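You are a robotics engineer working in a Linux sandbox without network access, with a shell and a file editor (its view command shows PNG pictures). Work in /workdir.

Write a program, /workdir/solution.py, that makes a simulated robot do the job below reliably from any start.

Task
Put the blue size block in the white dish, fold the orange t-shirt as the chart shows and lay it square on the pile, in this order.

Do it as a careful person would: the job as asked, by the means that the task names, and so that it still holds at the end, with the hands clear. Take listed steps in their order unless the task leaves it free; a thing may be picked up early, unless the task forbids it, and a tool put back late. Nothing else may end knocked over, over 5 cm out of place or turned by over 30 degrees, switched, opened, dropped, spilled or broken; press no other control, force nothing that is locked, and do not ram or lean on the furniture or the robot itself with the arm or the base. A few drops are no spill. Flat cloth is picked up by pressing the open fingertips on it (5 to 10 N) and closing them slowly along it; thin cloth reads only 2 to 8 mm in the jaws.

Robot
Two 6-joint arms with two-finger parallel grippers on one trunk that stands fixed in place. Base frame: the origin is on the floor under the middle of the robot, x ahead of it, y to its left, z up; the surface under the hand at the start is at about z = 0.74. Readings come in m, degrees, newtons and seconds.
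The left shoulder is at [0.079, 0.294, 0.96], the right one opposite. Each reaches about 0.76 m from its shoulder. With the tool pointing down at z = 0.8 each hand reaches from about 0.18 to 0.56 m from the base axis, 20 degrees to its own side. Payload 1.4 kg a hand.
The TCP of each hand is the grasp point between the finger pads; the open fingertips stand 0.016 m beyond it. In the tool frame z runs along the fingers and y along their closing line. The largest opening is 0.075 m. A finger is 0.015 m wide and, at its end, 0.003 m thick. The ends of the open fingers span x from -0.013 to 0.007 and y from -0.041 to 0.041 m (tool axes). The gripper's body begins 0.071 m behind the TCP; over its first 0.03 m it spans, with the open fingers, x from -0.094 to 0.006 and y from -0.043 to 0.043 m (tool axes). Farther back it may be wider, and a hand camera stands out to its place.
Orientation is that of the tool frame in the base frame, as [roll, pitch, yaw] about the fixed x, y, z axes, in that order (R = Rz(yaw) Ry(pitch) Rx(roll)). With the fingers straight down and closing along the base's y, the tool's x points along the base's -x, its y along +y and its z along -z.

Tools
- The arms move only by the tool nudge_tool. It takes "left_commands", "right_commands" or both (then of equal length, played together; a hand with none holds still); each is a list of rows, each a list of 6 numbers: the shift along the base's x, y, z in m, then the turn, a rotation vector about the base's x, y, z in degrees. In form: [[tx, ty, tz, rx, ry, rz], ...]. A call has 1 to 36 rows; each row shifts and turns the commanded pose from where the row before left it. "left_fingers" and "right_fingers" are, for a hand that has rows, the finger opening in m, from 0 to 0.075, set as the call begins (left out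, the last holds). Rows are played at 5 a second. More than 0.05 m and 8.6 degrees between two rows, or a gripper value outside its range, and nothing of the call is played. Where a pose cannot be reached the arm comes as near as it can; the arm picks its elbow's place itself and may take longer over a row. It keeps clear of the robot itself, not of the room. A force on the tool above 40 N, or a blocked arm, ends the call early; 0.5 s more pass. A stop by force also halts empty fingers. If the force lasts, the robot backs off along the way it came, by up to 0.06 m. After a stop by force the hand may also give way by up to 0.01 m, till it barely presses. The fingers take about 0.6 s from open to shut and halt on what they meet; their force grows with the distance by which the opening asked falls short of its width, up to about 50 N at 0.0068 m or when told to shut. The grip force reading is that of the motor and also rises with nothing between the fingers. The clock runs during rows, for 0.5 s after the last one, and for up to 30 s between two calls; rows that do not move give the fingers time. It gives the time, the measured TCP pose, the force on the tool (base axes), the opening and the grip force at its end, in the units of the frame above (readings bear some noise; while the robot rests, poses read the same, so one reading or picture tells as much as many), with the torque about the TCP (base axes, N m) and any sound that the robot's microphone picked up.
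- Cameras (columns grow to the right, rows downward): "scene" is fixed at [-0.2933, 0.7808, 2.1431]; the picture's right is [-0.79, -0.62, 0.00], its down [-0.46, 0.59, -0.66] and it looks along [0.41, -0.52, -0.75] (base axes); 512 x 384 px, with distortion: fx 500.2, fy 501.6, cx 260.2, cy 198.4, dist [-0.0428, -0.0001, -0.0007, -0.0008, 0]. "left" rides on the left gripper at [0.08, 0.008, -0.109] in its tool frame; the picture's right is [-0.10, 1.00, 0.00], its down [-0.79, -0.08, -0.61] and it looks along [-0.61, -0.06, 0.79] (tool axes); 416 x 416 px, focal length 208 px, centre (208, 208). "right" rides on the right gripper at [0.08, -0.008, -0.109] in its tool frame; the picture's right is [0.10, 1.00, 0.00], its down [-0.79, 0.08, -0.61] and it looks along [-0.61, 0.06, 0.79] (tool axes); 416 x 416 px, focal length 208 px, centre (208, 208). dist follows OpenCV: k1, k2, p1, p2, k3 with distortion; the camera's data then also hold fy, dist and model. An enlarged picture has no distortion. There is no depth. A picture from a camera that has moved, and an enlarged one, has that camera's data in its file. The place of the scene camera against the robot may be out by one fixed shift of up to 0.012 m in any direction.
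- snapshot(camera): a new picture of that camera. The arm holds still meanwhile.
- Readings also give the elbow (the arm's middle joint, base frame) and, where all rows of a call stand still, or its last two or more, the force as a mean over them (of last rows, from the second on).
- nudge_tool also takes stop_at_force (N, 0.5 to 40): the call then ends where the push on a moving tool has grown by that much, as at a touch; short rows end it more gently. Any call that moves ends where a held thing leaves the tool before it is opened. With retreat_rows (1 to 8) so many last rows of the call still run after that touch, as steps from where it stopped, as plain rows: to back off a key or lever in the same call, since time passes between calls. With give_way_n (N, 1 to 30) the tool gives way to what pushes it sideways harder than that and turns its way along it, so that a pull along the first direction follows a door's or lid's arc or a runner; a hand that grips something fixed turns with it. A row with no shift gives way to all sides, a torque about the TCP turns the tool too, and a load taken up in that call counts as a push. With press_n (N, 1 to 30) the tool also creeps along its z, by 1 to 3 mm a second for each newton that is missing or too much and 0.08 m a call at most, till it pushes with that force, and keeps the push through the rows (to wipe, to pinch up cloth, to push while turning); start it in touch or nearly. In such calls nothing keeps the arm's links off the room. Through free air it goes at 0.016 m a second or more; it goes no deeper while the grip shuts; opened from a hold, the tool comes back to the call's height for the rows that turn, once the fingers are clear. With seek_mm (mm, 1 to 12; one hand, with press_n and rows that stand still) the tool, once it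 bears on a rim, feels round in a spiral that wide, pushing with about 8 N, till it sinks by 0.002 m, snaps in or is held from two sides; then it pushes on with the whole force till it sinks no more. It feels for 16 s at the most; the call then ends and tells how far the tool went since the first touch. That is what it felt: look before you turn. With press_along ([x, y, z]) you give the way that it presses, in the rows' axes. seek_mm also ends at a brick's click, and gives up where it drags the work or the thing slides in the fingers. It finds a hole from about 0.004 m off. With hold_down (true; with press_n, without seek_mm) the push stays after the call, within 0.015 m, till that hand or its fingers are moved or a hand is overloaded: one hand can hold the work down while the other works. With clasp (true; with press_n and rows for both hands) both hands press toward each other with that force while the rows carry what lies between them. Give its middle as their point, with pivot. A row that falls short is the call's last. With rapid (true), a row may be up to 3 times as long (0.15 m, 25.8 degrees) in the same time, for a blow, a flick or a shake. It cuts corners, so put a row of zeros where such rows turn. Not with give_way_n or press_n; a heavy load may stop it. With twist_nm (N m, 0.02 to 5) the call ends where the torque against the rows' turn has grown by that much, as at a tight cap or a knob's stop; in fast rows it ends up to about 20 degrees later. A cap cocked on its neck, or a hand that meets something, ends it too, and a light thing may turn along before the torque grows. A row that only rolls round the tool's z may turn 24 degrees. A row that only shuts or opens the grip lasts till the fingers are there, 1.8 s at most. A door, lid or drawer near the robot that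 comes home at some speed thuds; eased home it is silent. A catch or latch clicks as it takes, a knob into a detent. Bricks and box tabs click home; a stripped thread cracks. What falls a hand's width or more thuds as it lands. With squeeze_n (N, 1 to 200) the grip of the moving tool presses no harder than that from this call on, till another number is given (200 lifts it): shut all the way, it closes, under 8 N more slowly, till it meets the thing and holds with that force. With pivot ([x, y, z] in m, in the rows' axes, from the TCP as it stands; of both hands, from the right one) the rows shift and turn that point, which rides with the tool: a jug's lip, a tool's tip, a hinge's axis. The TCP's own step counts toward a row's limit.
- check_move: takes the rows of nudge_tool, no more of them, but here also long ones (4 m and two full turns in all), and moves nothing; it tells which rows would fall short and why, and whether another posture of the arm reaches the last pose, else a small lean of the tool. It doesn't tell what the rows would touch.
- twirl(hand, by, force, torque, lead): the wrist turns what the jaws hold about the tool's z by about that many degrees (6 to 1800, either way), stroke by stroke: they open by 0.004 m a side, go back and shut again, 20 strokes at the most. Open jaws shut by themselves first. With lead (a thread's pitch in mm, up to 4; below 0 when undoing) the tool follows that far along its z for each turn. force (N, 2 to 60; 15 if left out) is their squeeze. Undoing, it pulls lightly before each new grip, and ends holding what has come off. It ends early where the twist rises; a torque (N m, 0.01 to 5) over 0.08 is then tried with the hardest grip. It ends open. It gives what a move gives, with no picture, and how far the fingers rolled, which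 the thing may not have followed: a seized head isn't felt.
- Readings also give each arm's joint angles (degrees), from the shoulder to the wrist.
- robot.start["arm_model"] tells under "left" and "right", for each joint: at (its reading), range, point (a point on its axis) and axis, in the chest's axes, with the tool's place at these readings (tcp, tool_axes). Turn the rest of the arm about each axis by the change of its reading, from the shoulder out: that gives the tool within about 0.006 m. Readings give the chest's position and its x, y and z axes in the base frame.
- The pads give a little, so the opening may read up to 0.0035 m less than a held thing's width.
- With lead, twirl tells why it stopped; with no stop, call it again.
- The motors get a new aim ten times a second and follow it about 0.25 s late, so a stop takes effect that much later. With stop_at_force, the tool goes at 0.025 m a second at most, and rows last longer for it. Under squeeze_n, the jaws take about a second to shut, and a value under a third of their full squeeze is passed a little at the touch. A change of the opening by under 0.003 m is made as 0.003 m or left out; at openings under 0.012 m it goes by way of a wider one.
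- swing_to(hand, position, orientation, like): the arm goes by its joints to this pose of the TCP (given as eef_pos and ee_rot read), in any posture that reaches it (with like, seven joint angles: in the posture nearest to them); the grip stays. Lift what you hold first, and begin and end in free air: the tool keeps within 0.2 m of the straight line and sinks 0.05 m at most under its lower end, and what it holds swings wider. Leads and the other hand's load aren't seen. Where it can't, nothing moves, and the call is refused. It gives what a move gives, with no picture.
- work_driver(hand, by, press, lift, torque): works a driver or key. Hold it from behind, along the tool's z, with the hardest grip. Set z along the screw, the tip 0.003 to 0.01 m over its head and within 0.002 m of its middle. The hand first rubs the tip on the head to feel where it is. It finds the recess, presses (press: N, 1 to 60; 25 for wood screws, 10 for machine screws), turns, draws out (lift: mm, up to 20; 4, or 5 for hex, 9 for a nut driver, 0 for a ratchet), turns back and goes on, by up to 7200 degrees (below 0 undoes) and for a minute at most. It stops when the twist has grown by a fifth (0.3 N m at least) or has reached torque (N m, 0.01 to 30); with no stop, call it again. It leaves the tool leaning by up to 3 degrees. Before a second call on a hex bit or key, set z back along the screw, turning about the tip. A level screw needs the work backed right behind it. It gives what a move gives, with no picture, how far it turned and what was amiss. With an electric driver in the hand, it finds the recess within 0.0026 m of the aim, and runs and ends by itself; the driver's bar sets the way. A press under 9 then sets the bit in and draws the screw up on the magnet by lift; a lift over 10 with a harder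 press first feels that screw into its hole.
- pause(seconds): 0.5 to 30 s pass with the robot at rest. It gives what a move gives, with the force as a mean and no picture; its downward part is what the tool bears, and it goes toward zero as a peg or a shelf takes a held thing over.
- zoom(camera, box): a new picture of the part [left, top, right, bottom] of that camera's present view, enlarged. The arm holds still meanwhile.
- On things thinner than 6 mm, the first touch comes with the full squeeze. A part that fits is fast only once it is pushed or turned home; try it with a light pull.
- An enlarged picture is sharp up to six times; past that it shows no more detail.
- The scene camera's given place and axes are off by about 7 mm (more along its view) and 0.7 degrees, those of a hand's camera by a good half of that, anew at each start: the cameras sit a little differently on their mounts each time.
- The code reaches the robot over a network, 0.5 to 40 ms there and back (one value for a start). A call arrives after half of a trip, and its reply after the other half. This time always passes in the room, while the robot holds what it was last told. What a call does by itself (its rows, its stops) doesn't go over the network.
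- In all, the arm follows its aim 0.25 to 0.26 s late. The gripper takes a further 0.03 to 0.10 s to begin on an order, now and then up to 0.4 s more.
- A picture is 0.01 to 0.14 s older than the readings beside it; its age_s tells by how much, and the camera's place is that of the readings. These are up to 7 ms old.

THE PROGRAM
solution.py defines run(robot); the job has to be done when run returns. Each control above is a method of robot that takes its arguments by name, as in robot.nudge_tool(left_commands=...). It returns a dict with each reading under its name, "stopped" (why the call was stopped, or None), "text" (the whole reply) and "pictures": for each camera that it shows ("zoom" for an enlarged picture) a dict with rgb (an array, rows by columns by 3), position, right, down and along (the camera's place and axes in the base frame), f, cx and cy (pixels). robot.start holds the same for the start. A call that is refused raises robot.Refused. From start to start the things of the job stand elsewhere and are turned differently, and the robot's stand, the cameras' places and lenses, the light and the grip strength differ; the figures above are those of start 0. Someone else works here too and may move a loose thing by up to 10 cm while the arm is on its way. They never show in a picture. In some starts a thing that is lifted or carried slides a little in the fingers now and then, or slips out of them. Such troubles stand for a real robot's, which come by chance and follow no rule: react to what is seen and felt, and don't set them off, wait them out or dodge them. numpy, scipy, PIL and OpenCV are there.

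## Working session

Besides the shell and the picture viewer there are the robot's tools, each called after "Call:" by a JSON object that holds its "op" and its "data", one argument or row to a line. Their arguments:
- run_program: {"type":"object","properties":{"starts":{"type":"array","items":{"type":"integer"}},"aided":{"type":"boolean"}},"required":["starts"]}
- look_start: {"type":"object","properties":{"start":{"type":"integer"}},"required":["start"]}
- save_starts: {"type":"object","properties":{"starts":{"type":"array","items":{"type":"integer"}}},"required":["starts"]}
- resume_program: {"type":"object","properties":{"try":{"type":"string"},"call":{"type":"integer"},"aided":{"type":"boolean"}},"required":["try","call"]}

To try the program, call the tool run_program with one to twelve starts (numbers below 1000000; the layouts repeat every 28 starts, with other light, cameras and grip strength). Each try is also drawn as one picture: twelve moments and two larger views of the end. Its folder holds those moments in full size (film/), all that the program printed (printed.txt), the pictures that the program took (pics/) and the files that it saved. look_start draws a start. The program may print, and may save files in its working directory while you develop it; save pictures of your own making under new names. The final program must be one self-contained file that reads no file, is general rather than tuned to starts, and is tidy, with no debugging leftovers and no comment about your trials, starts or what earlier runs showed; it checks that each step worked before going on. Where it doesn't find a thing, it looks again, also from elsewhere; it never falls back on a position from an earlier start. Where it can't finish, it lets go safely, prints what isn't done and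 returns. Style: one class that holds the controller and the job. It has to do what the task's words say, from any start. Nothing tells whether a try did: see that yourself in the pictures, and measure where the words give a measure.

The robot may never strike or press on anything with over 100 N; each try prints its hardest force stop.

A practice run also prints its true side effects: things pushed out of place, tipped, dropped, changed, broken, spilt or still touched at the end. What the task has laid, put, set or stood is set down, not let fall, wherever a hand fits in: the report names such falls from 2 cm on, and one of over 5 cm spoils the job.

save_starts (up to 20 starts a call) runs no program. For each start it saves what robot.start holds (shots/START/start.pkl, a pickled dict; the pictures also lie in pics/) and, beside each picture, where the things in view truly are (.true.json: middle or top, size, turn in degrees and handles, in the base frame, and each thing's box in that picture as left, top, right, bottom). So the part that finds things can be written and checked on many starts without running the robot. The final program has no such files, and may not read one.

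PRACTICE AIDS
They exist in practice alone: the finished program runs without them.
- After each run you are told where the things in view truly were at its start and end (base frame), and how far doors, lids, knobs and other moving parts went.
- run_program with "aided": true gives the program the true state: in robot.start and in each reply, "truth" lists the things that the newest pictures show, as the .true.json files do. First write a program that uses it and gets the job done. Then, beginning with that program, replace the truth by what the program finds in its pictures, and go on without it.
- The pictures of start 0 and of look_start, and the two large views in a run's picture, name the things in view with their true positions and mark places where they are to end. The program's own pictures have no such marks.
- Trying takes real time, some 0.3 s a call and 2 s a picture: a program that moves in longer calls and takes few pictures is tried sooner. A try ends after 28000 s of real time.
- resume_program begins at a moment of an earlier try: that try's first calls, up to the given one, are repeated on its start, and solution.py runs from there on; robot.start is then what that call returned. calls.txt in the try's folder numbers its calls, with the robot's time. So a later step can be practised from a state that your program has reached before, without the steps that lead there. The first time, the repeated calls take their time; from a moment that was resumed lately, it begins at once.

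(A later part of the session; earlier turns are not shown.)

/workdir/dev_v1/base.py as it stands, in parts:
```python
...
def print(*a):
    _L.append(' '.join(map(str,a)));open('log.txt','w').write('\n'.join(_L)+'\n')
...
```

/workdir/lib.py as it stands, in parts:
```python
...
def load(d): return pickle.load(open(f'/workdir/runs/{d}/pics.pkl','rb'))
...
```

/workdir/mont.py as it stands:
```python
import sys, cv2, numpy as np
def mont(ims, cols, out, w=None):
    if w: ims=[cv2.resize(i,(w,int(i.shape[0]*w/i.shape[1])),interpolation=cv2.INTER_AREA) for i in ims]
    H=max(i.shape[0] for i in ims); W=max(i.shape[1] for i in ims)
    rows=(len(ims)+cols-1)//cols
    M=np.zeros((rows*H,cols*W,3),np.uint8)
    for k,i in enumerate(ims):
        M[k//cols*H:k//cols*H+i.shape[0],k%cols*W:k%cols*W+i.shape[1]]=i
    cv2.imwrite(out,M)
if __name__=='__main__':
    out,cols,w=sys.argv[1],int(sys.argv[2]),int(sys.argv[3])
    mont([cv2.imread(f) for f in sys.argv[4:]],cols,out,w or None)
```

```bash
cd /workdir && cat src/c_ctrl.py src/d_job.py src/z_run.py
```

```text
SHORT = "out of reach"
PARKED = {"left": (at((0.32, 0.4), 0.27), pointing(0)), "right": (at((0.25, -0.28), 0.245), pointing(30))}


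class Trouble(Exception):
    """A step did not work."""


class ShirtFolder:
    """The controller of both arms, and the job."""

    def __init__(self, robot):
        self.robot = robot
        self.reading = robot.start
        # For each arm: the offsets of its six joints, and the shift and turn of its camera's mount.
        self.errors = {hand: np.zeros(12) for hand in HANDS}
        self.shifts = {hand: np.zeros(3) for hand in HANDS}
        self.opening = {hand: WIDE for hand in HANDS}
        self.taken = {}                 # where each hand last shut
        self.obstacles = {"table": TABLE_TOP}
        self.apart = APART
        self.hem_y = 0.0                # where the hem is to lie: the shirt is folded to the left of that
        self.take_up_readings()

    # ------------------------------------------------------------ read poses and true poses

    def read_pose(self, hand):
        angles = self.reading[hand + "_ee_rot"]
        return (np.array(self.reading[hand + "_eef_pos"], float),
                Rotation.from_euler("xyz", angles, degrees=True).as_matrix())

    def joints(self, hand):
        return np.radians(self.reading[hand + "_joint angles"])[[0, 1, 3, 4, 5, 6]]

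    def gap(self, hand):
        return self.reading[hand + "_finger_gap"]

    @staticmethod
    def home_shift(hand, errors):
        return forward_kinematics(hand, HOME)[0] - forward_kinematics(hand, HOME + errors[:6])[0]

    def true_pose(self, hand):
        """Where the middle between the fingertips truly is, and the tool's axes."""
        place, axes = forward_kinematics(hand, self.joints(hand) + self.errors[hand][:6])
        return place + self.shifts[hand] + TIP * axes[:, 2], axes

    def take_up_readings(self):
        self.commanded = {hand: self.read_pose(hand) for hand in HANDS}
        self.aim = {hand: self.true_pose(hand) for hand in HANDS}
        self.give = np.zeros(12)

    def corrected(self, picture, errors=None):
        """The picture, with its camera where the arm's errors truly put it."""
        hand, q, given = picture["hand"], picture["joints"], picture["given"]
        errors = self.errors[hand] if errors is None else errors
        read_place, read_axes = forward_kinematics(hand, q)
        place, axes = forward_kinematics(hand, q + errors[:6])
        mount = read_axes.T @ (np.asarray(given["position"]) - read_place) + errors[6:9]
        right, down, along = (axes @ turn(errors[9:]) @ read_axes.T @ camera_axes(given).T).T
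        return dict(picture, position=place + self.home_shift(hand, errors) + axes @ mount,
                    right=right, down=down, along=along)

    # ------------------------------------------------------------ moving

    def postures(self, aims, ways):
        """For a stack of ways for the tools to give way: their axes, the joint readings and the room that is lacking."""
        tools, joints, balls, room = {}, {}, [], []
        for hand, way in zip(HANDS, np.moveaxis(ways, 1, 0)):
            place, axes = aims[hand]
            yaw, tilt, lean = (turn(way[:, [k]] * axis) for k, axis in enumerate(np.eye(3)[[2, 0, 1]]))
            tools[hand] = axes = yaw @ axes @ tilt @ lean
            q, reach = inverse_kinematics(hand, place + way[:, 3:] - TIP * axes[..., 2] - self.shifts[hand], axes)
            joints[hand] = q - self.errors[hand][:6]
            truly, as_read = ball_centres(hand, np.stack([q, joints[hand]]))
            truly = truly + self.shifts[hand]
            balls.append(np.stack([truly, as_read], axis=1))
            room += [reach, 0.17 * (joints[hand] - JOINT_RANGE[:, 0]), 0.17 * (JOINT_RANGE[:, 1] - joints[hand])]
            room += [box_distance(as_read[:, FORE], *box) - RADII[FORE] for box in TRUNK]
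            room += [box_distance(truly[:, WRISTS], *box) - RADII[WRISTS] for box in self.obstacles.values()]
        left, right = balls
        squares = (left ** 2).sum(-1)[..., None] + (right ** 2).sum(-1)[:, :, None] - 2 * left @ right.swapaxes(2, 3)
        room.append((np.sqrt(squares) - RADII - RADII[:, None]).min(axis=(1, 2)) + ROOM - self.apart)
        return tools, joints, np.maximum(ROOM - np.concatenate(room, axis=1), 0)

    def give_way(self, aims, ease, start):
        """How the tools best turn aside to reach their places and keep clear; with their axes and joint readings."""
        known = {}

        def costs(give):
            if give.tobytes() not in known:
                probes = give + 1e-4 * np.eye(13, 12, -1)
                known[give.tobytes()] = np.c_[probes, self.postures(aims, probes.reshape(-1, 2, 6) * ease)[2] / 0.003]
            return known[give.tobytes()]

        give = np.zeros(12)
        tools, joints, lacking = self.postures(aims, give.reshape(1, 2, 6))
        if lacking.any():
            give = least_squares(lambda x: costs(x)[0], start, lambda x: (costs(x)[1:] - costs(x)[0]).T / 1e-4,
                                 method="lm", x_scale=np.ones(12), ftol=3e-3, max_nfev=25).x
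            tools, joints, _ = self.postures(aims, give.reshape(1, 2, 6) * ease)
        return give, {hand: tools[hand][0] for hand in HANDS}, {hand: joints[hand][0] for hand in HANDS}

    def level_tools(self, **poses):
        """The axes nearest to those of the poses that the hands can take there with their fingertips as level."""
        tools = self.give_way({**self.aim, **poses}, LEVEL, np.zeros(12))[1]
        return {hand: tools[hand] for hand in poses}

    def commands_for(self, aims):
        self.give, _, joints = self.give_way(aims, FREELY, self.give)
        return {hand: forward_kinematics(hand, joints[hand]) for hand in HANDS}

    @staticmethod
    def between(start, end, share):
        swing = Rotation.from_matrix(end[1] @ start[1].T).as_rotvec()
        return start[0] + share * (end[0] - start[0]), turn(share * swing) @ start[1]

    @staticmethod
    def step(start, end):
        return np.r_[end[0] - start[0], Rotation.from_matrix(end[1] @ start[1].T).as_rotvec(degrees=True)]

    def plan(self, legs):
        """The commanded poses, row by row, for legs of the form ({hand: (place, axes)}, speed); and where each leg ends."""
        poses, ends = [dict(self.commanded)], []

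        def rows_needed(starts, goals, shift):
            steps = np.array([self.step(starts[hand], goals[hand]) for hand in HANDS]).reshape(2, 2, 3)
            return max(1, int(np.ceil((np.linalg.norm(steps, axis=2) / [shift, ROW_TURN]).max() - 1e-6)))

        def part_way(starts, goals, share):
            return {hand: self.between(starts[hand], goals[hand], share) for hand in HANDS}

        for goals, speed in legs:
            starts = dict(self.aim)
            self.aim.update({hand: (np.array(place, float), axes) for hand, (place, axes) in goals.items()})
            count = rows_needed(starts, self.aim, min(speed / 5, ROW_SHIFT))
            for k in range(1, count + 1):
                last, pose = poses[-1], self.commands_for(part_way(starts, self.aim, k / count))
                parts = rows_needed(last, pose, ROW_SHIFT)
                poses += [part_way(last, pose, j / parts) for j in range(1, parts + 1)]
            ends.append(len(poses) - 1)
        return poses, ends

    def play(self, poses, fingers):
        """Take the tools through these poses. Returns why that was stopped, or None."""
        self.opening.update(fingers)
        self.taken.update({hand: self.aim[hand] for hand in fingers if fingers[hand] == 0})
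        for first in range(0, len(poses) - 1, 36):
            part = poses[first:first + 37]
            call = {hand + "_commands": [np.round(self.step(a[hand], b[hand]), 6).tolist()
                                         for a, b in zip(part, part[1:])] for hand in HANDS}
            if first == 0:
                call.update({hand + "_fingers": float(width) for hand, width in fingers.items()})
            self.reading = self.robot.nudge_tool(**call)
            self.commanded = dict(part[-1])
            if self.reading["stopped"] or SHORT in self.reading["text"]:
                self.take_up_readings()
                return self.reading["stopped"] or SHORT
        return None

    def move(self, *legs, fingers=None, wait=0, rest=0):
        """Play legs, with still rows before (wait) and after (rest); the fingers move as the call begins.

        Where a row falls short, or a force is read in free air, the rest is planned anew with the arms farther apart.
        Returns why it ended early, or None."""
        legs = legs or [({}, 0.1)]
        for more in (0.0, 0.012, 0.024):
            self.apart = APART + more
            poses, ends = self.plan(legs)
            stopped = self.play(poses[:1] * wait + poses + poses[-1:] * rest, fingers or {})
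            aloft = min(place[2] for place, _ in self.aim.values()) > TABLE + 0.06
            if not (stopped == SHORT or stopped and aloft and "force" in stopped):
                break
            row = np.argmin([sum(np.linalg.norm(pose[hand][0] - self.commanded[hand][0]) for hand in HANDS) for pose in poses])
            legs, fingers, wait = legs[np.searchsorted(ends, row):], None, 0
        self.apart = APART
        return stopped

    # ------------------------------------------------------------ looking

    def snap(self, hand):
        """A picture from a hand's camera, once its arm has come to rest."""
        if np.abs(inverse_kinematics(hand, *self.commanded[hand])[0] - self.joints(hand)).max() > np.radians(1):
            self.move(rest=2)
        given = self.robot.snapshot(camera=hand)["pictures"][hand]
        other = HANDS[hand == "left"]
        other_arm = ball_centres(other, self.joints(other) + self.errors[other][:6]) + self.shifts[other]
        return self.corrected(dict(given, hand=hand, joints=self.joints(hand), given=given, other_arm=other_arm))

    def look(self, **poses):
        """Take the hands to these poses, and a picture with each; empty fingers open out of the view."""
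        self.move((poses, 0.25), fingers={hand: WIDE for hand in poses if 0 < self.opening[hand] < WIDE}, rest=1)
        return [self.snap(hand) for hand in poses]

    def look_at(self, hand, place, yaw, lean, distance):
        """A picture with this place in the middle of what the fingers leave free."""
        axes = pointing(yaw, lean)
        return self.look(**{hand: (place - axes @ (CAMERA + distance * unit([-0.17, 0, 1])), axes)})[0]

    def park(self, *hands):
        self.move(({hand: PARKED[hand] for hand in hands}, 0.25))

    def survey(self, shift=0.0):
        """Pictures of the whole work place, from postures that differ in every joint."""
        stations = [  # x, y, height and yaw of the left hand, then of the right
            ((0.25, 0.20, 0.28, 0), (0.25, -0.20, 0.28, 0)),
            ((0.27, 0.35, 0.36, 0), (0.25, -0.28, 0.36, 15)),
            ((0.42, 0.28, 0.27, -25), (0.42, -0.25, 0.26, 10)),
            ((0.38, 0.38, 0.26, -75), (0.40, -0.15, 0.22, -30)),
            ((0.30, 0.12, 0.28, -60), (0.33, -0.30, 0.24, 60)),
            ((0.36, 0.10, 0.24, 15), (0.25, -0.22, 0.20, 25)),
            ((0.48, 0.30, 0.20, 0), (0.33, -0.08, 0.26, 75)),
            ((0.30, 0.45, 0.28, -10), (0.28, -0.02, 0.30, 35))]
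        pictures = []
        for station in stations:
            pictures += self.look(**{hand: (at((x + shift, y), height - TIP), pointing(yaw))
                                     for hand, (x, y, height, yaw) in zip(HANDS, station)})
        return pictures

    def calibrate(self, pictures):
        """Find the arms' errors that make the lines of sight to the same spots meet."""
        marks = [landmarks(picture) for picture in pictures]
        index, lines = [[], []], [[], []]
        for i in range(len(pictures)):
            for j in range(i):
                for k, (n, chosen) in enumerate(zip((i, j), pair_landmarks(marks[i], marks[j]))):
                    index[k] += [n] * len(chosen)
                    lines[k] += list(sight_lines(pictures[n], marks[n][0][chosen]))
        if len(index[0]) < 60:
            return False
        index, lines = np.array(index), np.array(lines)
        spread = np.tile(np.r_[np.radians([0.6, 0.6, 0.6, 3, 2.5, 2.5]), [0.003] * 3, np.radians([0.3] * 3)], 2)

        def misses(x):
            errors = dict(zip(HANDS, (x * spread).reshape(2, 12)))
            cameras = [self.corrected(picture, errors[picture["hand"]]) for picture in pictures]
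            origin = np.array([camera["position"] for camera in cameras])
            a, b = np.einsum("kni,knij->knj", lines, np.array([camera_axes(c) for c in cameras])[index])
            base = origin[index[1]] - origin[index[0]]
            scale = np.sqrt((np.cross(a, base) ** 2).sum(1) + (np.cross(b, base) ** 2).sum(1))
            return pictures[0]["f"] * (np.cross(a, b) * base).sum(1) / scale

        x = np.zeros(24)
        for tolerance in (8, 3, 1):
            def residuals(x):
                miss = misses(x) / tolerance
                return np.r_[0.5 * np.sign(miss) * np.sqrt(np.log1p(miss ** 2)), x]
            x = least_squares(residuals, x, max_nfev=10).x
        if np.median(np.abs(misses(x))) > 1.5:
            return False
        self.errors = dict(zip(HANDS, (x * spread).reshape(2, 12)))
        self.shifts = {hand: self.home_shift(hand, self.errors[hand]) for hand in HANDS}
        self.aim = {hand: self.true_pose(hand) for hand in HANDS}
        return True


    def overview(self, x, y):
        """The cells that the shirt covers, seen from three places around (x, y)."""
        pictures = []
        for dx, dy in ((-0.19, -0.05), (0.0, 0.0), (-0.1, 0.14)):
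            self.move(({"left": (at((x + dx, y + dy), 0.29), pointing(0)), "right": PARKED["right"]}, 0.25),
                      fingers={hand: WIDE for hand in HANDS if self.opening[hand] != WIDE}, rest=1)
            pictures.append(self.snap("left"))
        return find_cloth(pictures, self.pile)

    def search(self, name, finder, pictures):
        """What a finder finds in these pictures or, failing that, in new ones from all around."""
        found = finder(pictures)
        for shift in (0.0, 0.03):
            if found is None:
                found = finder(self.survey(shift))
        if found is None:
            raise Trouble(f"the {name} was not found")
        return found

    def track(self, name, finder, look, last):
        """Where a thing is now: looks at where it was last seen, till two sightings agree."""
        for _ in range(4):
            seen = self.search(name, finder, look(last))
            if np.linalg.norm(seen.origin - last.origin) < 0.02:
                return seen
            last = seen
        raise Trouble(f"the {name} was not seen twice in one place")

    def keep_off(self, name, thing, size):
        """Keep the wrists clear of a thing, and the shirt's hem to the left of it."""
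        self.obstacles[name] = (at(thing.origin, 0), thing.yaw, size * [0.5, 0.5, 1] + [0.005, 0.007, 0])
        self.hem_y = max(rectangle(thing.origin, thing.yaw, *size[:2])[:, 1].max() + 0.07, self.hem_y)

    def find_pile_in(self, pictures):
        self.pile = self.search("pile", find_pile, pictures)
        self.keep_off("pile", self.pile, PILE)

    def take_stock(self):
        """Learn the arms' errors, and find the table's edge and the pile. Returns the pictures."""
        pictures = self.survey()
        if not self.calibrate(pictures):
            pictures += self.survey(0.03)
            if not self.calibrate(pictures):
                raise Trouble("the cameras could not be calibrated")
        pictures = [self.corrected(picture) for picture in pictures]
        self.edge = self.search("table's edge", find_table_edge, pictures)
        self.find_pile_in(pictures)
        return pictures

    # ------------------------------------------------------------ the block

    def lift_off(self, hands, opening, sweep=None, height=0.09):
        """Open the fingers, brush them out of the cloth by a sweep for each hand, and rise."""
        ends = {hand: self.aim[hand][0] + np.r_[(sweep or {}).get(hand, (0, 0)), 0] for hand in hands}
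        legs = [({hand: (np.maximum(ends[hand] + rise * UP, [NEAREST, -1, 0]), self.aim[hand][1]) for hand in hands}, speed)
                for rise, speed in ((0, 0.1), (height, 0.25))]
        self.move(*legs, fingers=dict.fromkeys(hands, opening), wait=1)

    @staticmethod
    def lean_for(hand, place):
        """How far a hand leans outward to look at a place."""
        return np.interp(np.linalg.norm(place - shoulder(hand)[:2]), (0.3, 0.6), (5, 35))

    def look_around(self, thing):
        """Two pictures of a thing from the right hand."""
        return [self.look_at("right", at(thing.origin, thing.height + 0.02), outward("right", thing.origin) + aside,
                             self.lean_for("right", thing.origin), 0.27) for aside in (20, -20)]

    def pick_block(self, block, lean):
        """Take the block by its ends. Returns the tool's axes in the block's own frame, or None."""
        def over(height):
            return {"right": (at(block.origin, block.height + height), pointing(block.yaw, lean))}

        self.move((over(0.09), 0.25), (over(0.04), 0.12), (over(0.007), 0.05), rest=1)
        self.move(fingers={"right": 0.0})
        if abs(self.gap("right") - BLOCK[1]) > 0.008:
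            self.lift_off(["right"], WIDE)
            return None
        held = turn(np.radians(-block.yaw) * UP) @ self.true_pose("right")[1]
        self.move((over(0.08), 0.15))
        return held

    def put_block(self, dish, held):
        """Set the held block down in the middle of the dish."""
        def over(height):
            return {"right": (at(dish.origin, height), turn(np.radians(dish.yaw) * UP) @ held)}

        self.move((over(0.1), 0.2), (over(0.045), 0.12), rest=1)
        self.move((over(0.008), 0.03), rest=1)
        self.move((over(0.11), 0.15), fingers={"right": WIDE}, wait=3)

    def block_in(self, pictures):
        return find_block(pictures, self.pile)

    def move_block(self, pictures):
        self.park("left")
        dish, block = self.search("dish", find_dish, pictures), self.search("block", self.block_in, pictures)
        for _ in range(5):
            block = self.track("block", self.block_in, self.look_around, block)
            there = self.level_tools(right=(at(dish.origin, 0.01), pointing(dish.yaw)))["right"]
            held = self.pick_block(block, min(np.degrees(np.arccos(-there[2, 2])), 35))
            if held is None:
                continue
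            dish = self.track("dish", find_dish, self.look_around, dish)
            if self.gap("right") > BLOCK[0] / 2:
                self.put_block(dish, held)
            else:
                self.lift_off(["right"], WIDE, height=0.02)
            pictures = self.look_around(dish)
            dish, block = self.search("dish", find_dish, pictures), self.search("block", self.block_in, pictures)
            if block.height < PILE[2] and (np.abs(dish.uv(block.origin)) < (DISH - BLOCK)[1::-1] / 2).all():
                self.keep_off("dish", dish, DISH)
                return
        raise Trouble("the block is not in the dish")

    # ------------------------------------------------------------ handling cloth

    def press(self, spots, opening, depths):
        """Set the fingertips on the cloth at {hand: (place, axes)}, aimed these depths under where they touch."""
        tools = self.level_tools(**{hand: (at(xy, 0), axes) for hand, (xy, axes) in spots.items()})

        def over(height):
            return {hand: (at(spots[hand][0], height), tools[hand]) for hand in spots}

        self.move((over(0.07), 0.25), (over(0.022), 0.15), (over(-0.007), 0.03), fingers=dict.fromkeys(spots, opening))
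        pressed = {hand: (np.r_[spots[hand][0], self.true_pose(hand)[0][2] - depths[hand]], tools[hand]) for hand in spots}
        if min(depths.values()) < 0.005:
            self.move((over(0.015), 0.1), (pressed, 0.03))
        return pressed

    def pinch(self, spots, opening, depth):
        """Press the open fingertips on the cloth and close them. Returns the tools' axes."""
        pressed = self.press(spots, opening, dict.fromkeys(spots, depth))
        if self.move((pressed, 0.05), fingers=dict.fromkeys(spots, 0.0), rest=2):
            self.move(fingers=dict.fromkeys(spots, 0.0), rest=2)
        return {hand: axes for hand, (_, axes) in pressed.items()}

    def wipe(self, held, *strokes):
        """Stroke the shirt with the right hand between pairs of (u, v), while the left holds it down at another."""
        held = self.shirt.place(held)
        anchor = {"left": (held, pointing(outward("left", held)))}
        for stroke in strokes:
            start, end = np.maximum(self.shirt.place(stroke), [self.edge + 0.02, self.hem_y - 0.04])
            axes = self.level_tools(right=(at(end, 0), pointing(outward("right", start), 15)))["right"]
            place, axes = self.press({**anchor, "right": (start, axes)}, 0.02, {"left": 0.022, "right": 0.003})["right"]
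            self.move(({"right": (np.r_[end, place[2]], axes)}, 0.08), ({"right": (at(end, 0.04), axes)}, 0.1))
            anchor = {}
        self.lift_off(HANDS, 0.02)

    def holds(self, *hands):
        return all(self.gap(hand) > 0.0012 for hand in hands)



def run(robot):
    ShirtFolder(robot).work()
```

```bash
cd /workdir && cat src/b_see.py src/b_things.py && sed -n 1,70p src/a_geom.py
```

```text
# ---------------------------------------------------------------- what the pictures show

def colours(picture):
    """The red, green and blue of a picture, without its camera's colour cast."""
    rgb = cv2.GaussianBlur(picture["rgb"].astype(np.float32), (0, 0), 0.6) + 4
    grey = (free_view(picture) > 0) & (rgb.min(2) > 0.6 * rgb.max(2)) & (rgb.max(2) > 70)
    if grey.sum() > 2000:
        rgb = rgb / np.median(rgb[grey] / rgb[grey].mean(1, keepdims=True), axis=0)
    return np.moveaxis(rgb, 2, 0)


def excess(first, second, full):
    return np.clip((first - second) / (first + second) / full, 0, 1).astype(np.float32)


def orangeness(picture):
    red, green, blue = colours(picture)
    return excess(red, np.maximum(green, blue), 0.24)


def blueness(picture):
    red, green, blue = colours(picture)
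    return excess(blue, np.maximum(red, green) + 8, 0.24)


def brightness(picture):
    return np.log(cv2.GaussianBlur(picture["rgb"].astype(np.float32).mean(2), (0, 0), 0.7) + 12)


def layers(pictures, grid, height, measure):
    """A measure of each picture, laid out on the grid at this height over the table; masked where it is hidden."""
    free = [255 * cv2.erode(free_view(picture), np.ones((7, 7), np.uint8), borderValue=0) for picture in pictures]
    return np.ma.array([grid.warp(picture, measure(picture), height) for picture in pictures],
                       mask=[grid.warp(picture, view, height) < 250 for picture, view in zip(pictures, free)])


def sharpness(pictures, grid, height):
    """How large each cell of the grid shows in each picture."""
    cameras = np.array([picture["position"] for picture in pictures])[:, None, None]
    above = cameras[..., 2] - TABLE - height
    return above / np.hypot(np.linalg.norm(grid.places - cameras[..., :2], axis=-1), above) ** 3


def plan_view(pictures, grid, height, measure=orangeness):
    """A measure laid out on the grid, each cell from the pictures that see it best; 0 where none does."""
    return np.ma.average(layers(pictures, grid, height, measure), 0, sharpness(pictures, grid, height) ** 4).filled(0)


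def rectangle(centre, yaw, length, width):
    along, across = heading(yaw) * length / 2, heading(yaw + 90) * width / 2
    return np.asarray(centre)[:2] + np.array([along + across, along - across, -along - across, -along + across])


def largest_patch(mask):
    labels, count = ndimage.label(mask)
    return labels == np.bincount(labels.ravel())[1:].argmax() + 1 if count else mask


class Frame:
    """Places on a garment: u across it, v from its lower end toward the collar, which lies at the bearing yaw."""

    def __init__(self, origin, yaw, height=0.0):
        self.origin, self.yaw, self.height = np.array(origin, float), float(yaw), height
        self.axes = np.array([heading(yaw - 90), heading(yaw)])

    def place(self, uv):
        return self.origin + np.asarray(uv, float) @ self.axes

    def uv(self, places):
        return (np.asarray(places, float)[..., :2] - self.origin) @ self.axes.T


# Half of the spread shirt: hem, armpit, cuff, shoulder, neck and collar.
HALF_PATTERN = np.array([(0.168, 0.0), (0.171, 0.28), (0.2, 0.257), (0.255, 0.34), (0.152, 0.437),
                         (0.066, 0.471), (0.056, 0.484), (0.03, 0.475)])
PATTERN = np.r_[HALF_PATTERN, HALF_PATTERN[::-1] * [-1, 1]]
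LENGTH = HALF_PATTERN[:, 1].max()


def signed_distance(grid, mask):
    """For each cell, how far it lies outside the mask."""
    return grid.step * (ndimage.distance_transform_edt(~mask) - ndimage.distance_transform_edt(mask))


def fit_pattern(outline, guess):
    """The frame of the spread shirt that has this outline; turned-over edges count little."""
    grid = Grid((-0.4, 0.4), (-0.15, 0.65), 0.002)
    outside = signed_distance(grid, grid.fill(PATTERN))

    def cost(x):
        miss = grid.read(outside, Frame(x[:2] / 100, x[2]).uv(outline)) / 0.005
        return np.where(miss > 0, np.hypot(miss, 1) - 1, 0.4 * np.log1p(miss ** 2)).mean()

    start = np.r_[guess.origin * 100, guess.yaw]
    x = minimize(cost, start, method="Nelder-Mead", options={"initial_simplex": start + 3 * np.eye(4, 3)}).x
    return Frame(x[:2] / 100, x[2])


def extent(values, others, levels):
    """The least and the greatest of the values, among the places whose other coordinate is at each of these levels."""
    near = np.abs(others - np.asarray(levels, float)[:, None]) < 0.003
    values = np.ma.array(np.broadcast_to(values, near.shape), mask=~near)
    return values.min(1).filled(0), values.max(1).filled(0)


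def fit_band(places, yaw):
    """The frame, width and length of a folded garment that covers these places, its collar near the bearing yaw."""
    frame = Frame(places.mean(0), yaw)
    for _ in range(3):
        u, v = frame.uv(places).T
        levels = np.linspace(v.min() + 0.03, v.max() - 0.05, 16)
        left, right = extent(u, v, levels)
        slope, middle = np.polyfit(levels, (left + right) / 2, 1)
        frame = Frame(frame.place([middle, 0]), frame.yaw - np.degrees(np.arctan(slope)))
    u, v = frame.uv(places).T
    end = np.median(extent(v, u, np.linspace(-0.06, 0.06, 9))[0])
    return Frame(frame.place([0, end]), frame.yaw), np.median(right - left), v.max() - end


def mean_over(image, grid, outline):
    """For each cell, the image's mean over an outline that is given from that cell."""
    reach = grid.step * np.ceil(np.abs(outline).max() / grid.step + 1)
    kernel = Grid((-reach - grid.step, reach), (-reach - grid.step, reach), grid.step).fill(outline).astype(np.float32)
    return cv2.filter2D(image.astype(np.float32), -1, kernel / kernel.sum(), borderType=cv2.BORDER_CONSTANT)


def best_frame(grid, score, yaws):
    """The frame in which a score, given for all cells at each yaw, is highest; and that score."""
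    for _ in range(2):
        scores = np.array([score(yaw) for yaw in yaws])
        k, row, column = np.unravel_index(scores.argmax(), scores.shape)
        frame = Frame(grid.places[row, column], yaws[k])
        yaws = frame.yaw + np.arange(-4, 4.1)
    return frame, scores.max()


def around(place, reach, step=0.002):
    return Grid((place[0] - reach, place[0] + reach), (place[1] - reach, place[1] + reach), step)


WORK_PLACE = Grid((0.12, 0.85), (-0.5, 0.7), 0.002)
BLOCK = np.array([0.034, 0.06, 0.02])           # the size of each thing: ahead, across and up
DISH = np.array([0.082, 0.117, 0.02])
PILE = np.array([0.232, 0.196, 0.041])
CUFF = 0.095


def find_table_edge(pictures):
    """The x from which on the table is free, or None."""
    grid = Grid((0.05, 0.4), (-0.25, 0.4), 0.002)
    shades = layers(pictures, grid, 0, brightness)
    steps = np.ma.median(np.ma.median(np.abs(shades[:, 2:] - shades[:, :-2]), 0), 1).filled(0)
    return grid.places[1 + np.argmax(steps > 0.5 * steps.max()), 0, 0] if steps.max() > 0.06 else None


def find_pile(pictures, grid=WORK_PLACE):
    """The middle of the pile and the bearing of its collars, or None."""
    coloured = layers(pictures, grid, 0.032, lambda picture: cv2.morphologyEx(
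        orangeness(picture) + blueness(picture), cv2.MORPH_CLOSE, np.ones((5, 5))))
    solid = ndimage.binary_fill_holes(ndimage.binary_closing(coloured.min(0).filled(0) > 0.5, iterations=3))

    def score(yaw):
        inner, outer = (mean_over(solid, grid, rectangle((0, 0), yaw, *PILE[:2] + more)) for more in (-0.02, 0.02))
        return inner - 0.35 * outer

    pile, _ = best_frame(grid, score, np.arange(-48, 49, 6))
    if solid[grid.fill(rectangle(pile.origin, pile.yaw, *PILE[:2]))].mean() < 0.8:
        return None
    solid &= grid.fill(rectangle(pile.origin, pile.yaw, *PILE[:2] + 0.024))
    frame, _, length = fit_band(grid.places[solid], pile.yaw)
    return Frame(frame.place([0, PILE[0] / 2]), frame.yaw)


def lies_on(pile, place):
    return (np.abs(pile.uv(place)) < PILE[1::-1] / 2).all()


def bright_lines(pictures, grid, height, measure):
    """For each cell, from -1 to 1, how much a thin line there is brighter than what lies beside it."""
    shades = layers(pictures, grid, height, measure).filled(np.nan)
    lines = ndimage.gaussian_filter(shades, (0, 0.8, 0.8)) - ndimage.gaussian_filter(shades, (0, 2, 2), truncate=2.5)
    return np.ma.average(np.ma.masked_invalid(np.tanh(lines / 0.04)), 0, sharpness(pictures, grid, height) ** 2).filled(0)


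def find_dish(pictures):
    """The frame of the dish, or None. Its rim shows as a bright line on all sides, its near foot as a dark one."""
    def uncoloured(picture):
        coloured = ndimage.binary_dilation(blueness(picture) + orangeness(picture) > 0.6, iterations=3)
        return np.where(coloured, np.nan, brightness(picture))

    grid = Grid((0.32, 0.85), (-0.5, 0.25), 0.002)
    rim, foot = (bright_lines(pictures, grid, height, uncoloured) for height in (DISH[2], 0))

    def score(yaw):
        def side(k, beyond=0.0):
            return rectangle(heading(yaw + 90 * k) * (DISH[k % 2] / 2 + beyond), yaw + 90 * k, 0.002, DISH[1 - k % 2] - 0.008)

        sides = [mean_over(rim, grid, side(k)) for k in range(4)]
        floor = mean_over(np.abs(rim), grid, rectangle((0, 0), yaw, *DISH[:2] - 0.03))
        return np.min(sides, 0) + np.mean(sides, 0) * (1 - 1.5 * mean_over(foot, grid, side(2, 0.002))) - floor

    dish, sureness = best_frame(grid, score, np.arange(-90, 90, 6))
    return dish if sureness > 0.45 else None


def blue_patch(picture):
    """The pixels of the block's outline in a picture, or None where it isn't seen whole."""
    free = cv2.erode(free_view(picture), np.ones((5, 5), np.uint8), borderValue=0)
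    patch = largest_patch(cv2.morphologyEx((blueness(picture) > 0.5) * free, cv2.MORPH_CLOSE, np.ones((3, 3))) > 0)
    if patch.sum() < 60 or (ndimage.binary_dilation(patch, iterations=2) > free).any():
        return None
    return cv2.convexHull(np.argwhere(patch)[:, ::-1].astype(np.int32))[:, 0]


def find_block(pictures, pile):
    """The frame of the block, on the pile or on the table, or None."""
    sights = [(picture, patch) for picture in pictures for patch in [blue_patch(picture)] if patch is not None]
    if not sights:
        return None
    ways = heading(np.arange(0, 360, 22.5))

    def misses(x, support):
        corners = [at(xy, support + up) for xy in rectangle(x, x[2], *BLOCK[:2]) for up in (0, BLOCK[2])]
        return np.concatenate([(project(picture, corners) @ ways).max(0) - (patch @ ways).max(0) - 0.5
                               for picture, patch in sights])

    for support in (PILE[2], 0.002):
        middle = np.median([unproject(picture, patch.mean(0), support + 0.01) for picture, patch in sights], axis=0)
        fit = min((least_squares(misses, [*middle, yaw], args=[support], loss="cauchy", f_scale=2, x_scale=[1, 1, 2000])
                   for yaw in (-60, 0, 60)), key=lambda fit: fit.cost)
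        if lies_on(pile, fit.x[:2]):
            break
    return Frame(fit.x[:2], wrap(fit.x[2], 180), support) if np.median(np.abs(fit.fun)) < 4 else None


def find_cloth(pictures, pile, height=0.004):
    """The cells of the work place that the shirt covers."""
    box = np.array([at(xy, up) for xy in rectangle(pile.origin, pile.yaw, *PILE[:2] + 0.03) for up in (0, PILE[2])])

    def beside_pile(picture):
        orange = orangeness(picture)
        if ((box - picture["position"]) @ picture["along"]).min() > 0.02:
            cv2.fillConvexPoly(orange, cv2.convexHull(project(picture, box).astype(np.int32)), 0)
        return orange

    cloth = (plan_view(pictures, WORK_PLACE, height, beside_pile) > 0.5) & ~WORK_PLACE.fill(box[::2])
    cloth[:, WORK_PLACE.places[0, :, 1] < pile.origin[1] - 0.1] = False
    cloth = ndimage.binary_opening(cloth, cv2.getStructuringElement(cv2.MORPH_ELLIPSE, (7, 7)))
    return ndimage.binary_fill_holes(largest_patch(cloth))


def area(cloth):
    return cloth.sum() * WORK_PLACE.step ** 2


def find_cuff(cloth):
    """The frame of a sleeve that sticks out of the heap, from the middle of its cuff inward, or None."""
    if not cloth.any():
        return None
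    grid = around(WORK_PLACE.places[cloth].mean(0), 0.25)
    cloth = WORK_PLACE.read(cloth.astype(np.float32), grid.places)

    def score(yaw):
        def share(u, v, width, length):
            return mean_over(cloth, grid, rectangle(Frame((0, 0), yaw).place([u, v]), yaw, length, width))

        beside = share(-CUFF / 2 - 0.012, 0.02, 0.016, 0.04) + share(CUFF / 2 + 0.012, 0.02, 0.016, 0.04)
        return share(0, 0.02, CUFF - 0.006, 0.04) - share(0, -0.008, CUFF, 0.016) - beside / 2

    cuff, sureness = best_frame(grid, score, np.arange(-180, 180, 8))
    return cuff if sureness > 0.75 else None


def find_tip(cloth, toward):
    """The cloth's farthest place toward a bearing."""
    places = WORK_PLACE.places[cloth]
    return places[(places @ heading(toward)).argmax()]


def find_flap_corner(pictures, guess):
    """The frame of the hem corner that lies on top of the shirt near the guess: u along the hem, v along the side seam."""
    grid = around(guess.origin, 0.15, 0.0015)
    dark = -bright_lines(pictures, grid, 0.012, brightness)
    unlikely = (np.linalg.norm(grid.places - guess.origin, axis=-1) / 0.07) ** 2

    def score(yaw):
        def line(u, v, width, length):
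            return mean_over(dark, grid, rectangle(Frame((0, 0), yaw).place([u, v]), yaw, length, width))

        return line(0.003, 0.045, 0.003, 0.08) + line(0.04, 0.015, 0.07, 0.002) + line(0.04, 0, 0.07, 0.001) / 2 - unlikely

    return best_frame(grid, score, guess.yaw + np.arange(-8, 9, 4))[0]
"""Put the size block in the dish, fold the t-shirt as the chart shows and lay it on the pile."""
import cv2
import numpy as np
from scipy import ndimage
from scipy.optimize import least_squares, minimize
from scipy.spatial.transform import Rotation

HANDS = ("left", "right")
SIDE = {"left": 1, "right": -1}
UP = np.array([0.0, 0.0, 1.0])
TABLE = 0.74                    # height of the table top
TIP = 0.016                     # how far the fingertips stand beyond the TCP
WIDE = 0.075                    # largest opening of the fingers
ROW_SHIFT, ROW_TURN = 0.049, 8.4
ROOM = 0.012                    # kept between an arm and what it must not touch
NEAREST = 0.21                  # the least x at which fingers on the table keep clear of the trunk
APART = 0.024                   # kept between the two arms

# ---------------------------------------------------------------- the arms

UPPER_ARM, FOREARM, ELBOW_BEND = 0.264, 0.2522, np.radians(13.76)
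SHOULDER_OUT, WRIST, HAND, HAND_OFFSET = 0.02, 0.074, 0.1664, 0.0438
JOINT_RANGE = np.radians([[-148, 173], [-88, 118], [2, 175], [-88, 88], [2, 178], [-118, 118]])
HOME = np.radians([0, 25, 90, 65, 90, 0])       # the posture in which the TCP reads true
# The left arm's bulk as balls: the link (in the order of links()), the centre on it and the radius in mm.
BALLS = np.array([(0, 0, 30, -5, 16), (0, 0, -30, -5, 16), (0, -32, 25, -42, 20), (0, -32, -25, -42, 20),
                  (0, -12, 25, -80, 22), (0, -12, -25, -80, 22), (0, -76, 38, -76, 24), (0, -76, -38, -76, 24),
                  (0, -44, 0, -125, 32), (0, 30, 4, -128, 12), (0, 58, 5, -124, 12), (0, 85, 7, -120, 18),
                  (1, 0, 0, 7, 38), (1, -68, -9, 9, 27), (2, -61, 0, 59, 35), (2, 0, -6, 18, 46),
                  (3, -2, -7, -22, 47), (3, 4, 0, -67, 30), (3, -14, -3, -118, 28), (3, -12, 0, -170, 30),
                  (3, -26, -46, -208, 34), (4, -3, -10, -4, 53), (4, 2, -5, -48, 46), (4, 0, 0, -121, 40),
                  (4, 0, 0, -180, 41)], float)
RADII = BALLS[:, 4] / 1000
FORE, WRISTS = slice(0, 17), slice(4, 17)       # the balls up to the forearm, with and without the fingers
# Boxes, each as its centre, yaw and half sizes.
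TRUNK = [((0.0, 0.0, 0.0), 0, (0.169, 0.435, 0.881)), ((0.0, 0.0, 0.0), 0, (0.08, 0.4, 0.95))]
TABLE_TOP = ((0.5, 0.0, 0.0), 0, (1.0, 1.5, TABLE))
# How readily a tool gives way: in yaw, in the level of its fingertips, in its lean, and in place.
FREELY = np.r_[np.radians([25, 25, 25]), 0.001, 0.001, 0.001]
LEVEL = np.r_[np.radians([15, 4, 25]), 0.001, 0.001, 0.001]
DOWN = np.diag([-1.0, 1.0, -1.0])
CAMERA = np.array([0.08, 0.0, -0.125])         # a hand camera's place from the fingertips, in the tool's axes
# The open gripper as the left hand's camera sees it; the right one is its mirror image.
GRIPPER_OUTLINE = np.array([(46, 288), (98, 230), (145, 176), (165, 178), (172, 270), (260, 266),
                            (254, 170), (274, 166), (312, 206), (367, 240), (400, 295), (352, 350),
                            (352, 385), (300, 416), (140, 416), (92, 350)])


def unit(v):
    v = np.asarray(v, float)
    return v / (np.linalg.norm(v, axis=-1, keepdims=True) + 1e-12)


def heading(degrees):
    """The level unit vector at this angle from the base's x."""
    return np.array([np.cos(np.radians(degrees)), np.sin(np.radians(degrees))])


def bearing(v):
    return float(np.degrees(np.arctan2(v[1], v[0])))


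def wrap(degrees, period=360.0):
    return (degrees + period / 2) % period - period / 2


def at(xy, height):
    """The point this high over the table."""
    return np.array([xy[0], xy[1], TABLE + height])
```

```bash
cd /workdir && cat dev/e22.py && cat dev/common.py 2>/dev/null | head -80; cat mk.sh; cat lib.py; python3 - <<'E'
import pickle
ST=pickle.load(open('runs/033_start36/states.pkl','rb'))
k=sorted(ST);print(k);print(ST[k[0]]['truth'])
E
```

```text
class Exp(Com):
    def open_flap(s):
        s.tag='laid';s.look(left=(at(s.aim['right'][0][:2]+[0.05,0.33],0.29),pointing(0)))
        s.tell();s.tag='spread';super().open_flap()
    def wipe(s,*a):
        old=s.tag;s.tag='wipe';super().wipe(*a);s.tag=old
    def let_go(s):
        import traceback;s.say('TROUBLE',traceback.format_exc().strip().split('\n')[-1]);s.tag='letgo';super().let_go()
    def go(s):
        s.work();s.tag='end';s.move(({'right':(at((0.24,-0.4),0.24),pointing(-20)),'left':PARKED['left']},0.25));s.zoom(at(s.pile.origin,0.05),0.15);s.tell()
    def draw_out(s,f): s.say('DRAW');super().draw_out(f)
def tagged(name,tag):
    def f(s,*a,**k):
        old=s.tag;s.tag=tag(s,*a) if callable(tag) else tag
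        try: return getattr(super(Com,s),name)(*a,**k)
        finally: s.tag=old;s.mark()
    return f
class Com(Dev):
    take_stock=tagged('take_stock','survey');move_block=tagged('move_block','block');pick_block=tagged('pick_block','pick');put_block=tagged('put_block','put')
    sleeve_spot=tagged('sleeve_spot','S1');hem_spot=tagged('hem_spot','tip');shake_out=tagged('shake_out','shake');open_flap=tagged('open_flap','H1')
    lay_out=tagged('lay_out','lay_out');spread=tagged('spread','spread');smooth=tagged('smooth','smooth')
    fold_near_side=tagged('fold_near_side','flat');fold_far_side=tagged('fold_far_side','one')
    fold_in_half=tagged('fold_in_half','strip');stack=tagged('stack','packet');corner_spot=tagged('corner_spot',lambda s,h,*a:s.tag+h[0].upper())
    def look_at_pile(s):
        old=s.tag;s.tag='pile' if old=='packet' else 'done'
        P=super().look_at_pile();s.scene();s.tag=old;return P
    def overview(s,x,y):
        c=super().overview(x,y);s.tell();s.say('AREA',s.tag,round(area(c),3));return c
    def tell(s):
        if 'orange t-shirt' in s.robot.truth: s.say('   ',s.tag,'truth',s.corners().round(3).tolist(),s.robot.truth['orange t-shirt'].get('lies_open'),s.robot.truth['orange t-shirt']['top_z'])
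    def pinch(s,spots,*a):
        r=super().pinch(spots,*a);s.say('PINCH',s.tag,np.array(a),*[f"{h[0]} {s.gap(h)*1000:.1f}{s.angles(h)} F{np.linalg.norm(s.reading[h+'_wrist_force']):.0f}" for h in spots]);return r
    def take_side(s,*a):
        r=super().take_side(*a);s.say('TIPS',s.tag,s.shirt.origin,round(s.shirt.yaw,1),*r[0].values());return r
    def turn_side_over(s,side,lands,tools):
        s.say('LANDS',*[np.array(v) for v in lands.values()]);super().turn_side_over(side,lands,tools)
    def take_end(s,*a):
        r=super().take_end(*a);s.say('END',s.shirt.origin,round(s.shirt.yaw,1),round(r[0],3),np.array(list(r[1].values())));return r
    def collar_of(s,F,e):
        old=s.tag;s.tag='collar';v=super().collar_of(F,e);s.scene();s.tag=old
        s.say('COLLAR',np.array([e,v]),'truth',round(F.uv(s.corners()[4])[1]+0.011,3) if 'orange t-shirt' in s.robot.truth else None);return v
    def play(s,poses,fingers):
        r=super().play(poses,fingers)
        if r: s.say('STOP',s.tag,r[:110])
        return r
    def zoom(s,point,size=0.12):
        p=s.robot.snapshot(camera='scene')['pictures']['scene'];c=project(p,point);r=size*p['f']/np.linalg.norm(np.array(p['position'])-point)
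        c=np.clip(c,[r*4/3,r],[511-r*4/3,383-r]);box=[int(c[0]-r*4/3),int(c[1]-r),int(c[0]+r*4/3),int(c[1]+r)]
        s.keep(dict(s.robot.zoom(camera='scene',box=box)['pictures']['zoom'],hand='zoom'))
    def number(s):
        t=s.robot.start.get('truth') or [];c=[x['centre'] for x in t if x['name']=='blue size block']
        return {(284,-52):0,(288,-155):1,(420,-168):2,(323,-114):3,(293,-258):4,(279,-148):5,(356,-117):6,(348,-192):7,(314,-212):8,(365,-237):9,(336,-214):10,(427,-51):18}.get((round(c[0][0]*1000),round(c[0][1]*1000)) if c else 0,-1)
#!/bin/sh
# mk.sh [experiment]
cd /workdir
if [ -n "$1" ]; then cat src/[a-y]*.py dev/dev.py dev/common.py dev/$1.py > solution.py; else cat src/*.py > solution.py; fi
python3 -m py_compile solution.py
"""offline helpers: load survey pictures with calibrated poses"""
import sys,pickle,glob,numpy as np,cv2,json,os
for f in sorted(glob.glob('/workdir/src/[a-c]*.py')): exec(open(f).read())
from mont import mont
np.set_printoptions(precision=3,suppress=True,linewidth=200)
def load(d): return pickle.load(open(f'/workdir/runs/{d}/pics.pkl','rb'))
def mosaic(P,grid,h=0.004):
    acc=np.zeros(grid.shape+(3,));best=np.zeros(grid.shape)
    for p in P:
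        if p['hand'] in('scene','zoom'): continue
        free=grid.warp(p,cv2.erode(free_view(p),np.ones((5,5),np.uint8),borderValue=0)*255,h)>250
        d=np.linalg.norm(np.concatenate([grid.places,np.full(grid.shape+(1,),TABLE)],-1)-p['position'],axis=-1)
        w=free*(p['position'][2]-TABLE)/d**3
        im=grid.warp(p,p['rgb'],h);m=w>best;acc[m]=im[m];best[m]=w[m]
    return np.ascontiguousarray(acc.astype(np.uint8)[...,::-1])
def survey(d):
    A=load(d);P=[p for p in A if p['tag']=='survey' and p['hand'] in HANDS]
    later=[p for p in A if p['tag']!='survey'];E=later[0]['errors']
    c=ShirtFolder.__new__(ShirtFolder);c.errors=E
    return [c.corrected(p) for p in P],P[-1]['truth']
def poly(im,g,pts,col=(0,255,0),closed=True): cv2.polylines(im,[np.round(g.pixel(np.array(pts))*16).astype(np.int32)],closed,col,1,cv2.LINE_AA,4)
def dot(im,g,p,col=(255,0,0),name=''):
    u=tuple(g.pixel(np.array(p)).round().astype(int).tolist());cv2.circle(im,u,2,col,-1)
    if name: cv2.putText(im,name,u,0,0.35,col,1)
def label(im,t): cv2.putText(im,t,(3,13),0,0.45,(0,200,0),1)
SURVEYS=sorted(os.path.basename(d) for d in glob.glob('/workdir/runs/024_*')+glob.glob('/workdir/runs/008_*')+glob.glob('/workdir/runs/006_*') if os.path.isdir(d))
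[1, 2, 3, 4, 5, 6, 7, 8, 9, 10, 11, 12, 13, 14, 15, 16, 17, 18, 19, 20, 21, 22, 23, 24, 25, 26, 27, 28, 29, 30, 31, 32, 33, 34, 35, 36, 37, 38, 39, 40, 41, 42, 43, 44, 45, 46, 47, 48, 49, 50, 51, 53, 54, 55, 56, 57, 58, 59, 60, 61, 62, 63, 64, 65, 66, 67, 68, 69, 70, 71, 72, 73, 74, 75, 76, 77, 78, 79, 80, 81, 82, 83, 84, 85, 86, 87, 88, 89, 90, 91, 92, 93, 94, 95, 96, 97, 98, 99, 100, 101, 102, 103, 104, 105, 106, 107, 108, 109, 110, 111, 112, 113, 114, 115, 116, 117, 118, 119, 120, 121, 122, 123, 124, 125, 126, 127, 128, 129, 130, 131, 132, 133, 134, 135, 136, 137, 138, 139, 140, 141, 142, 143, 144, 145, 146, 147, 148, 149, 150, 151, 152, 153, 154, 155, 156, 157, 158, 159, 160, 161, 162, 163, 164, 165, 166, 167, 168, 169, 170, 171, 172, 173, 174, 175, 176, 177, 178, 179, 180, 181, 182, 183, 184, 185, 186, 187, 188, 189, 190, 191, 192, 193, 194, 195, 196, 197, 198, 199, 200, 201, 202, 203, 204, 205, 206, 207, 208, 209, 210, 211, 212, 213, 214, 215, 216, 217, 218, 219, 220, 221, 222, 224]
{'blue size block': {'name': 'blue size block', 'centre': [0.314, -0.212, 0.791], 'size': [0.06, 0.034, 0.02], 'yaw': -95.0, 'tilt': 0, 'foot_top_z': [0.781, 0.801]}, 'white dish_top': {'name': 'white dish', 'top': [0.596, -0.114, 0.744], 'size': [0.11, 0.076], 'yaw': -90.0}, 'orange t-shirt': {'name': 'orange t-shirt', 'centre': [0.48, 0.174, 0.762], 'corners': [[0.36, 0.157, 0.755], [0.467, 0.061, 0.747], [0.613, 0.158, 0.742], [0.445, 0.324, 0.744]], 'top_z': 0.807, 'own_corners': [[0.437, 0.193, 0.746], [0.457, 0.191, 0.741], [0.487, 0.094, 0.741], [0.457, 0.32, 0.743]], 'lies_open': 0.21, 'neck': [0.569, 0.181, 0.742]}, 'pile': {'name': 'folded orange t-shirt', 'centre': [0.348, -0.222, 0.771], 'size': [0.215, 0.244, 0.021], 'yaw': -100.0, 'tilt': 0, 'foot_top_z': [0.761, 0.781]},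 'pile0': {'name': 'folded orange t-shirt', 'centre': [0.357, -0.226, 0.75], 'size': [0.215, 0.244, 0.021], 'yaw': -103.0, 'tilt': 0, 'foot_top_z': [0.738, 0.762]}, 'white dish': {'name': 'white dish', 'centre': [0.596, -0.114, 0.751], 'size': [0.12, 0.085, 0.022], 'yaw': -90.0, 'tilt': 0, 'foot_top_z': [0.74, 0.762]}}
```

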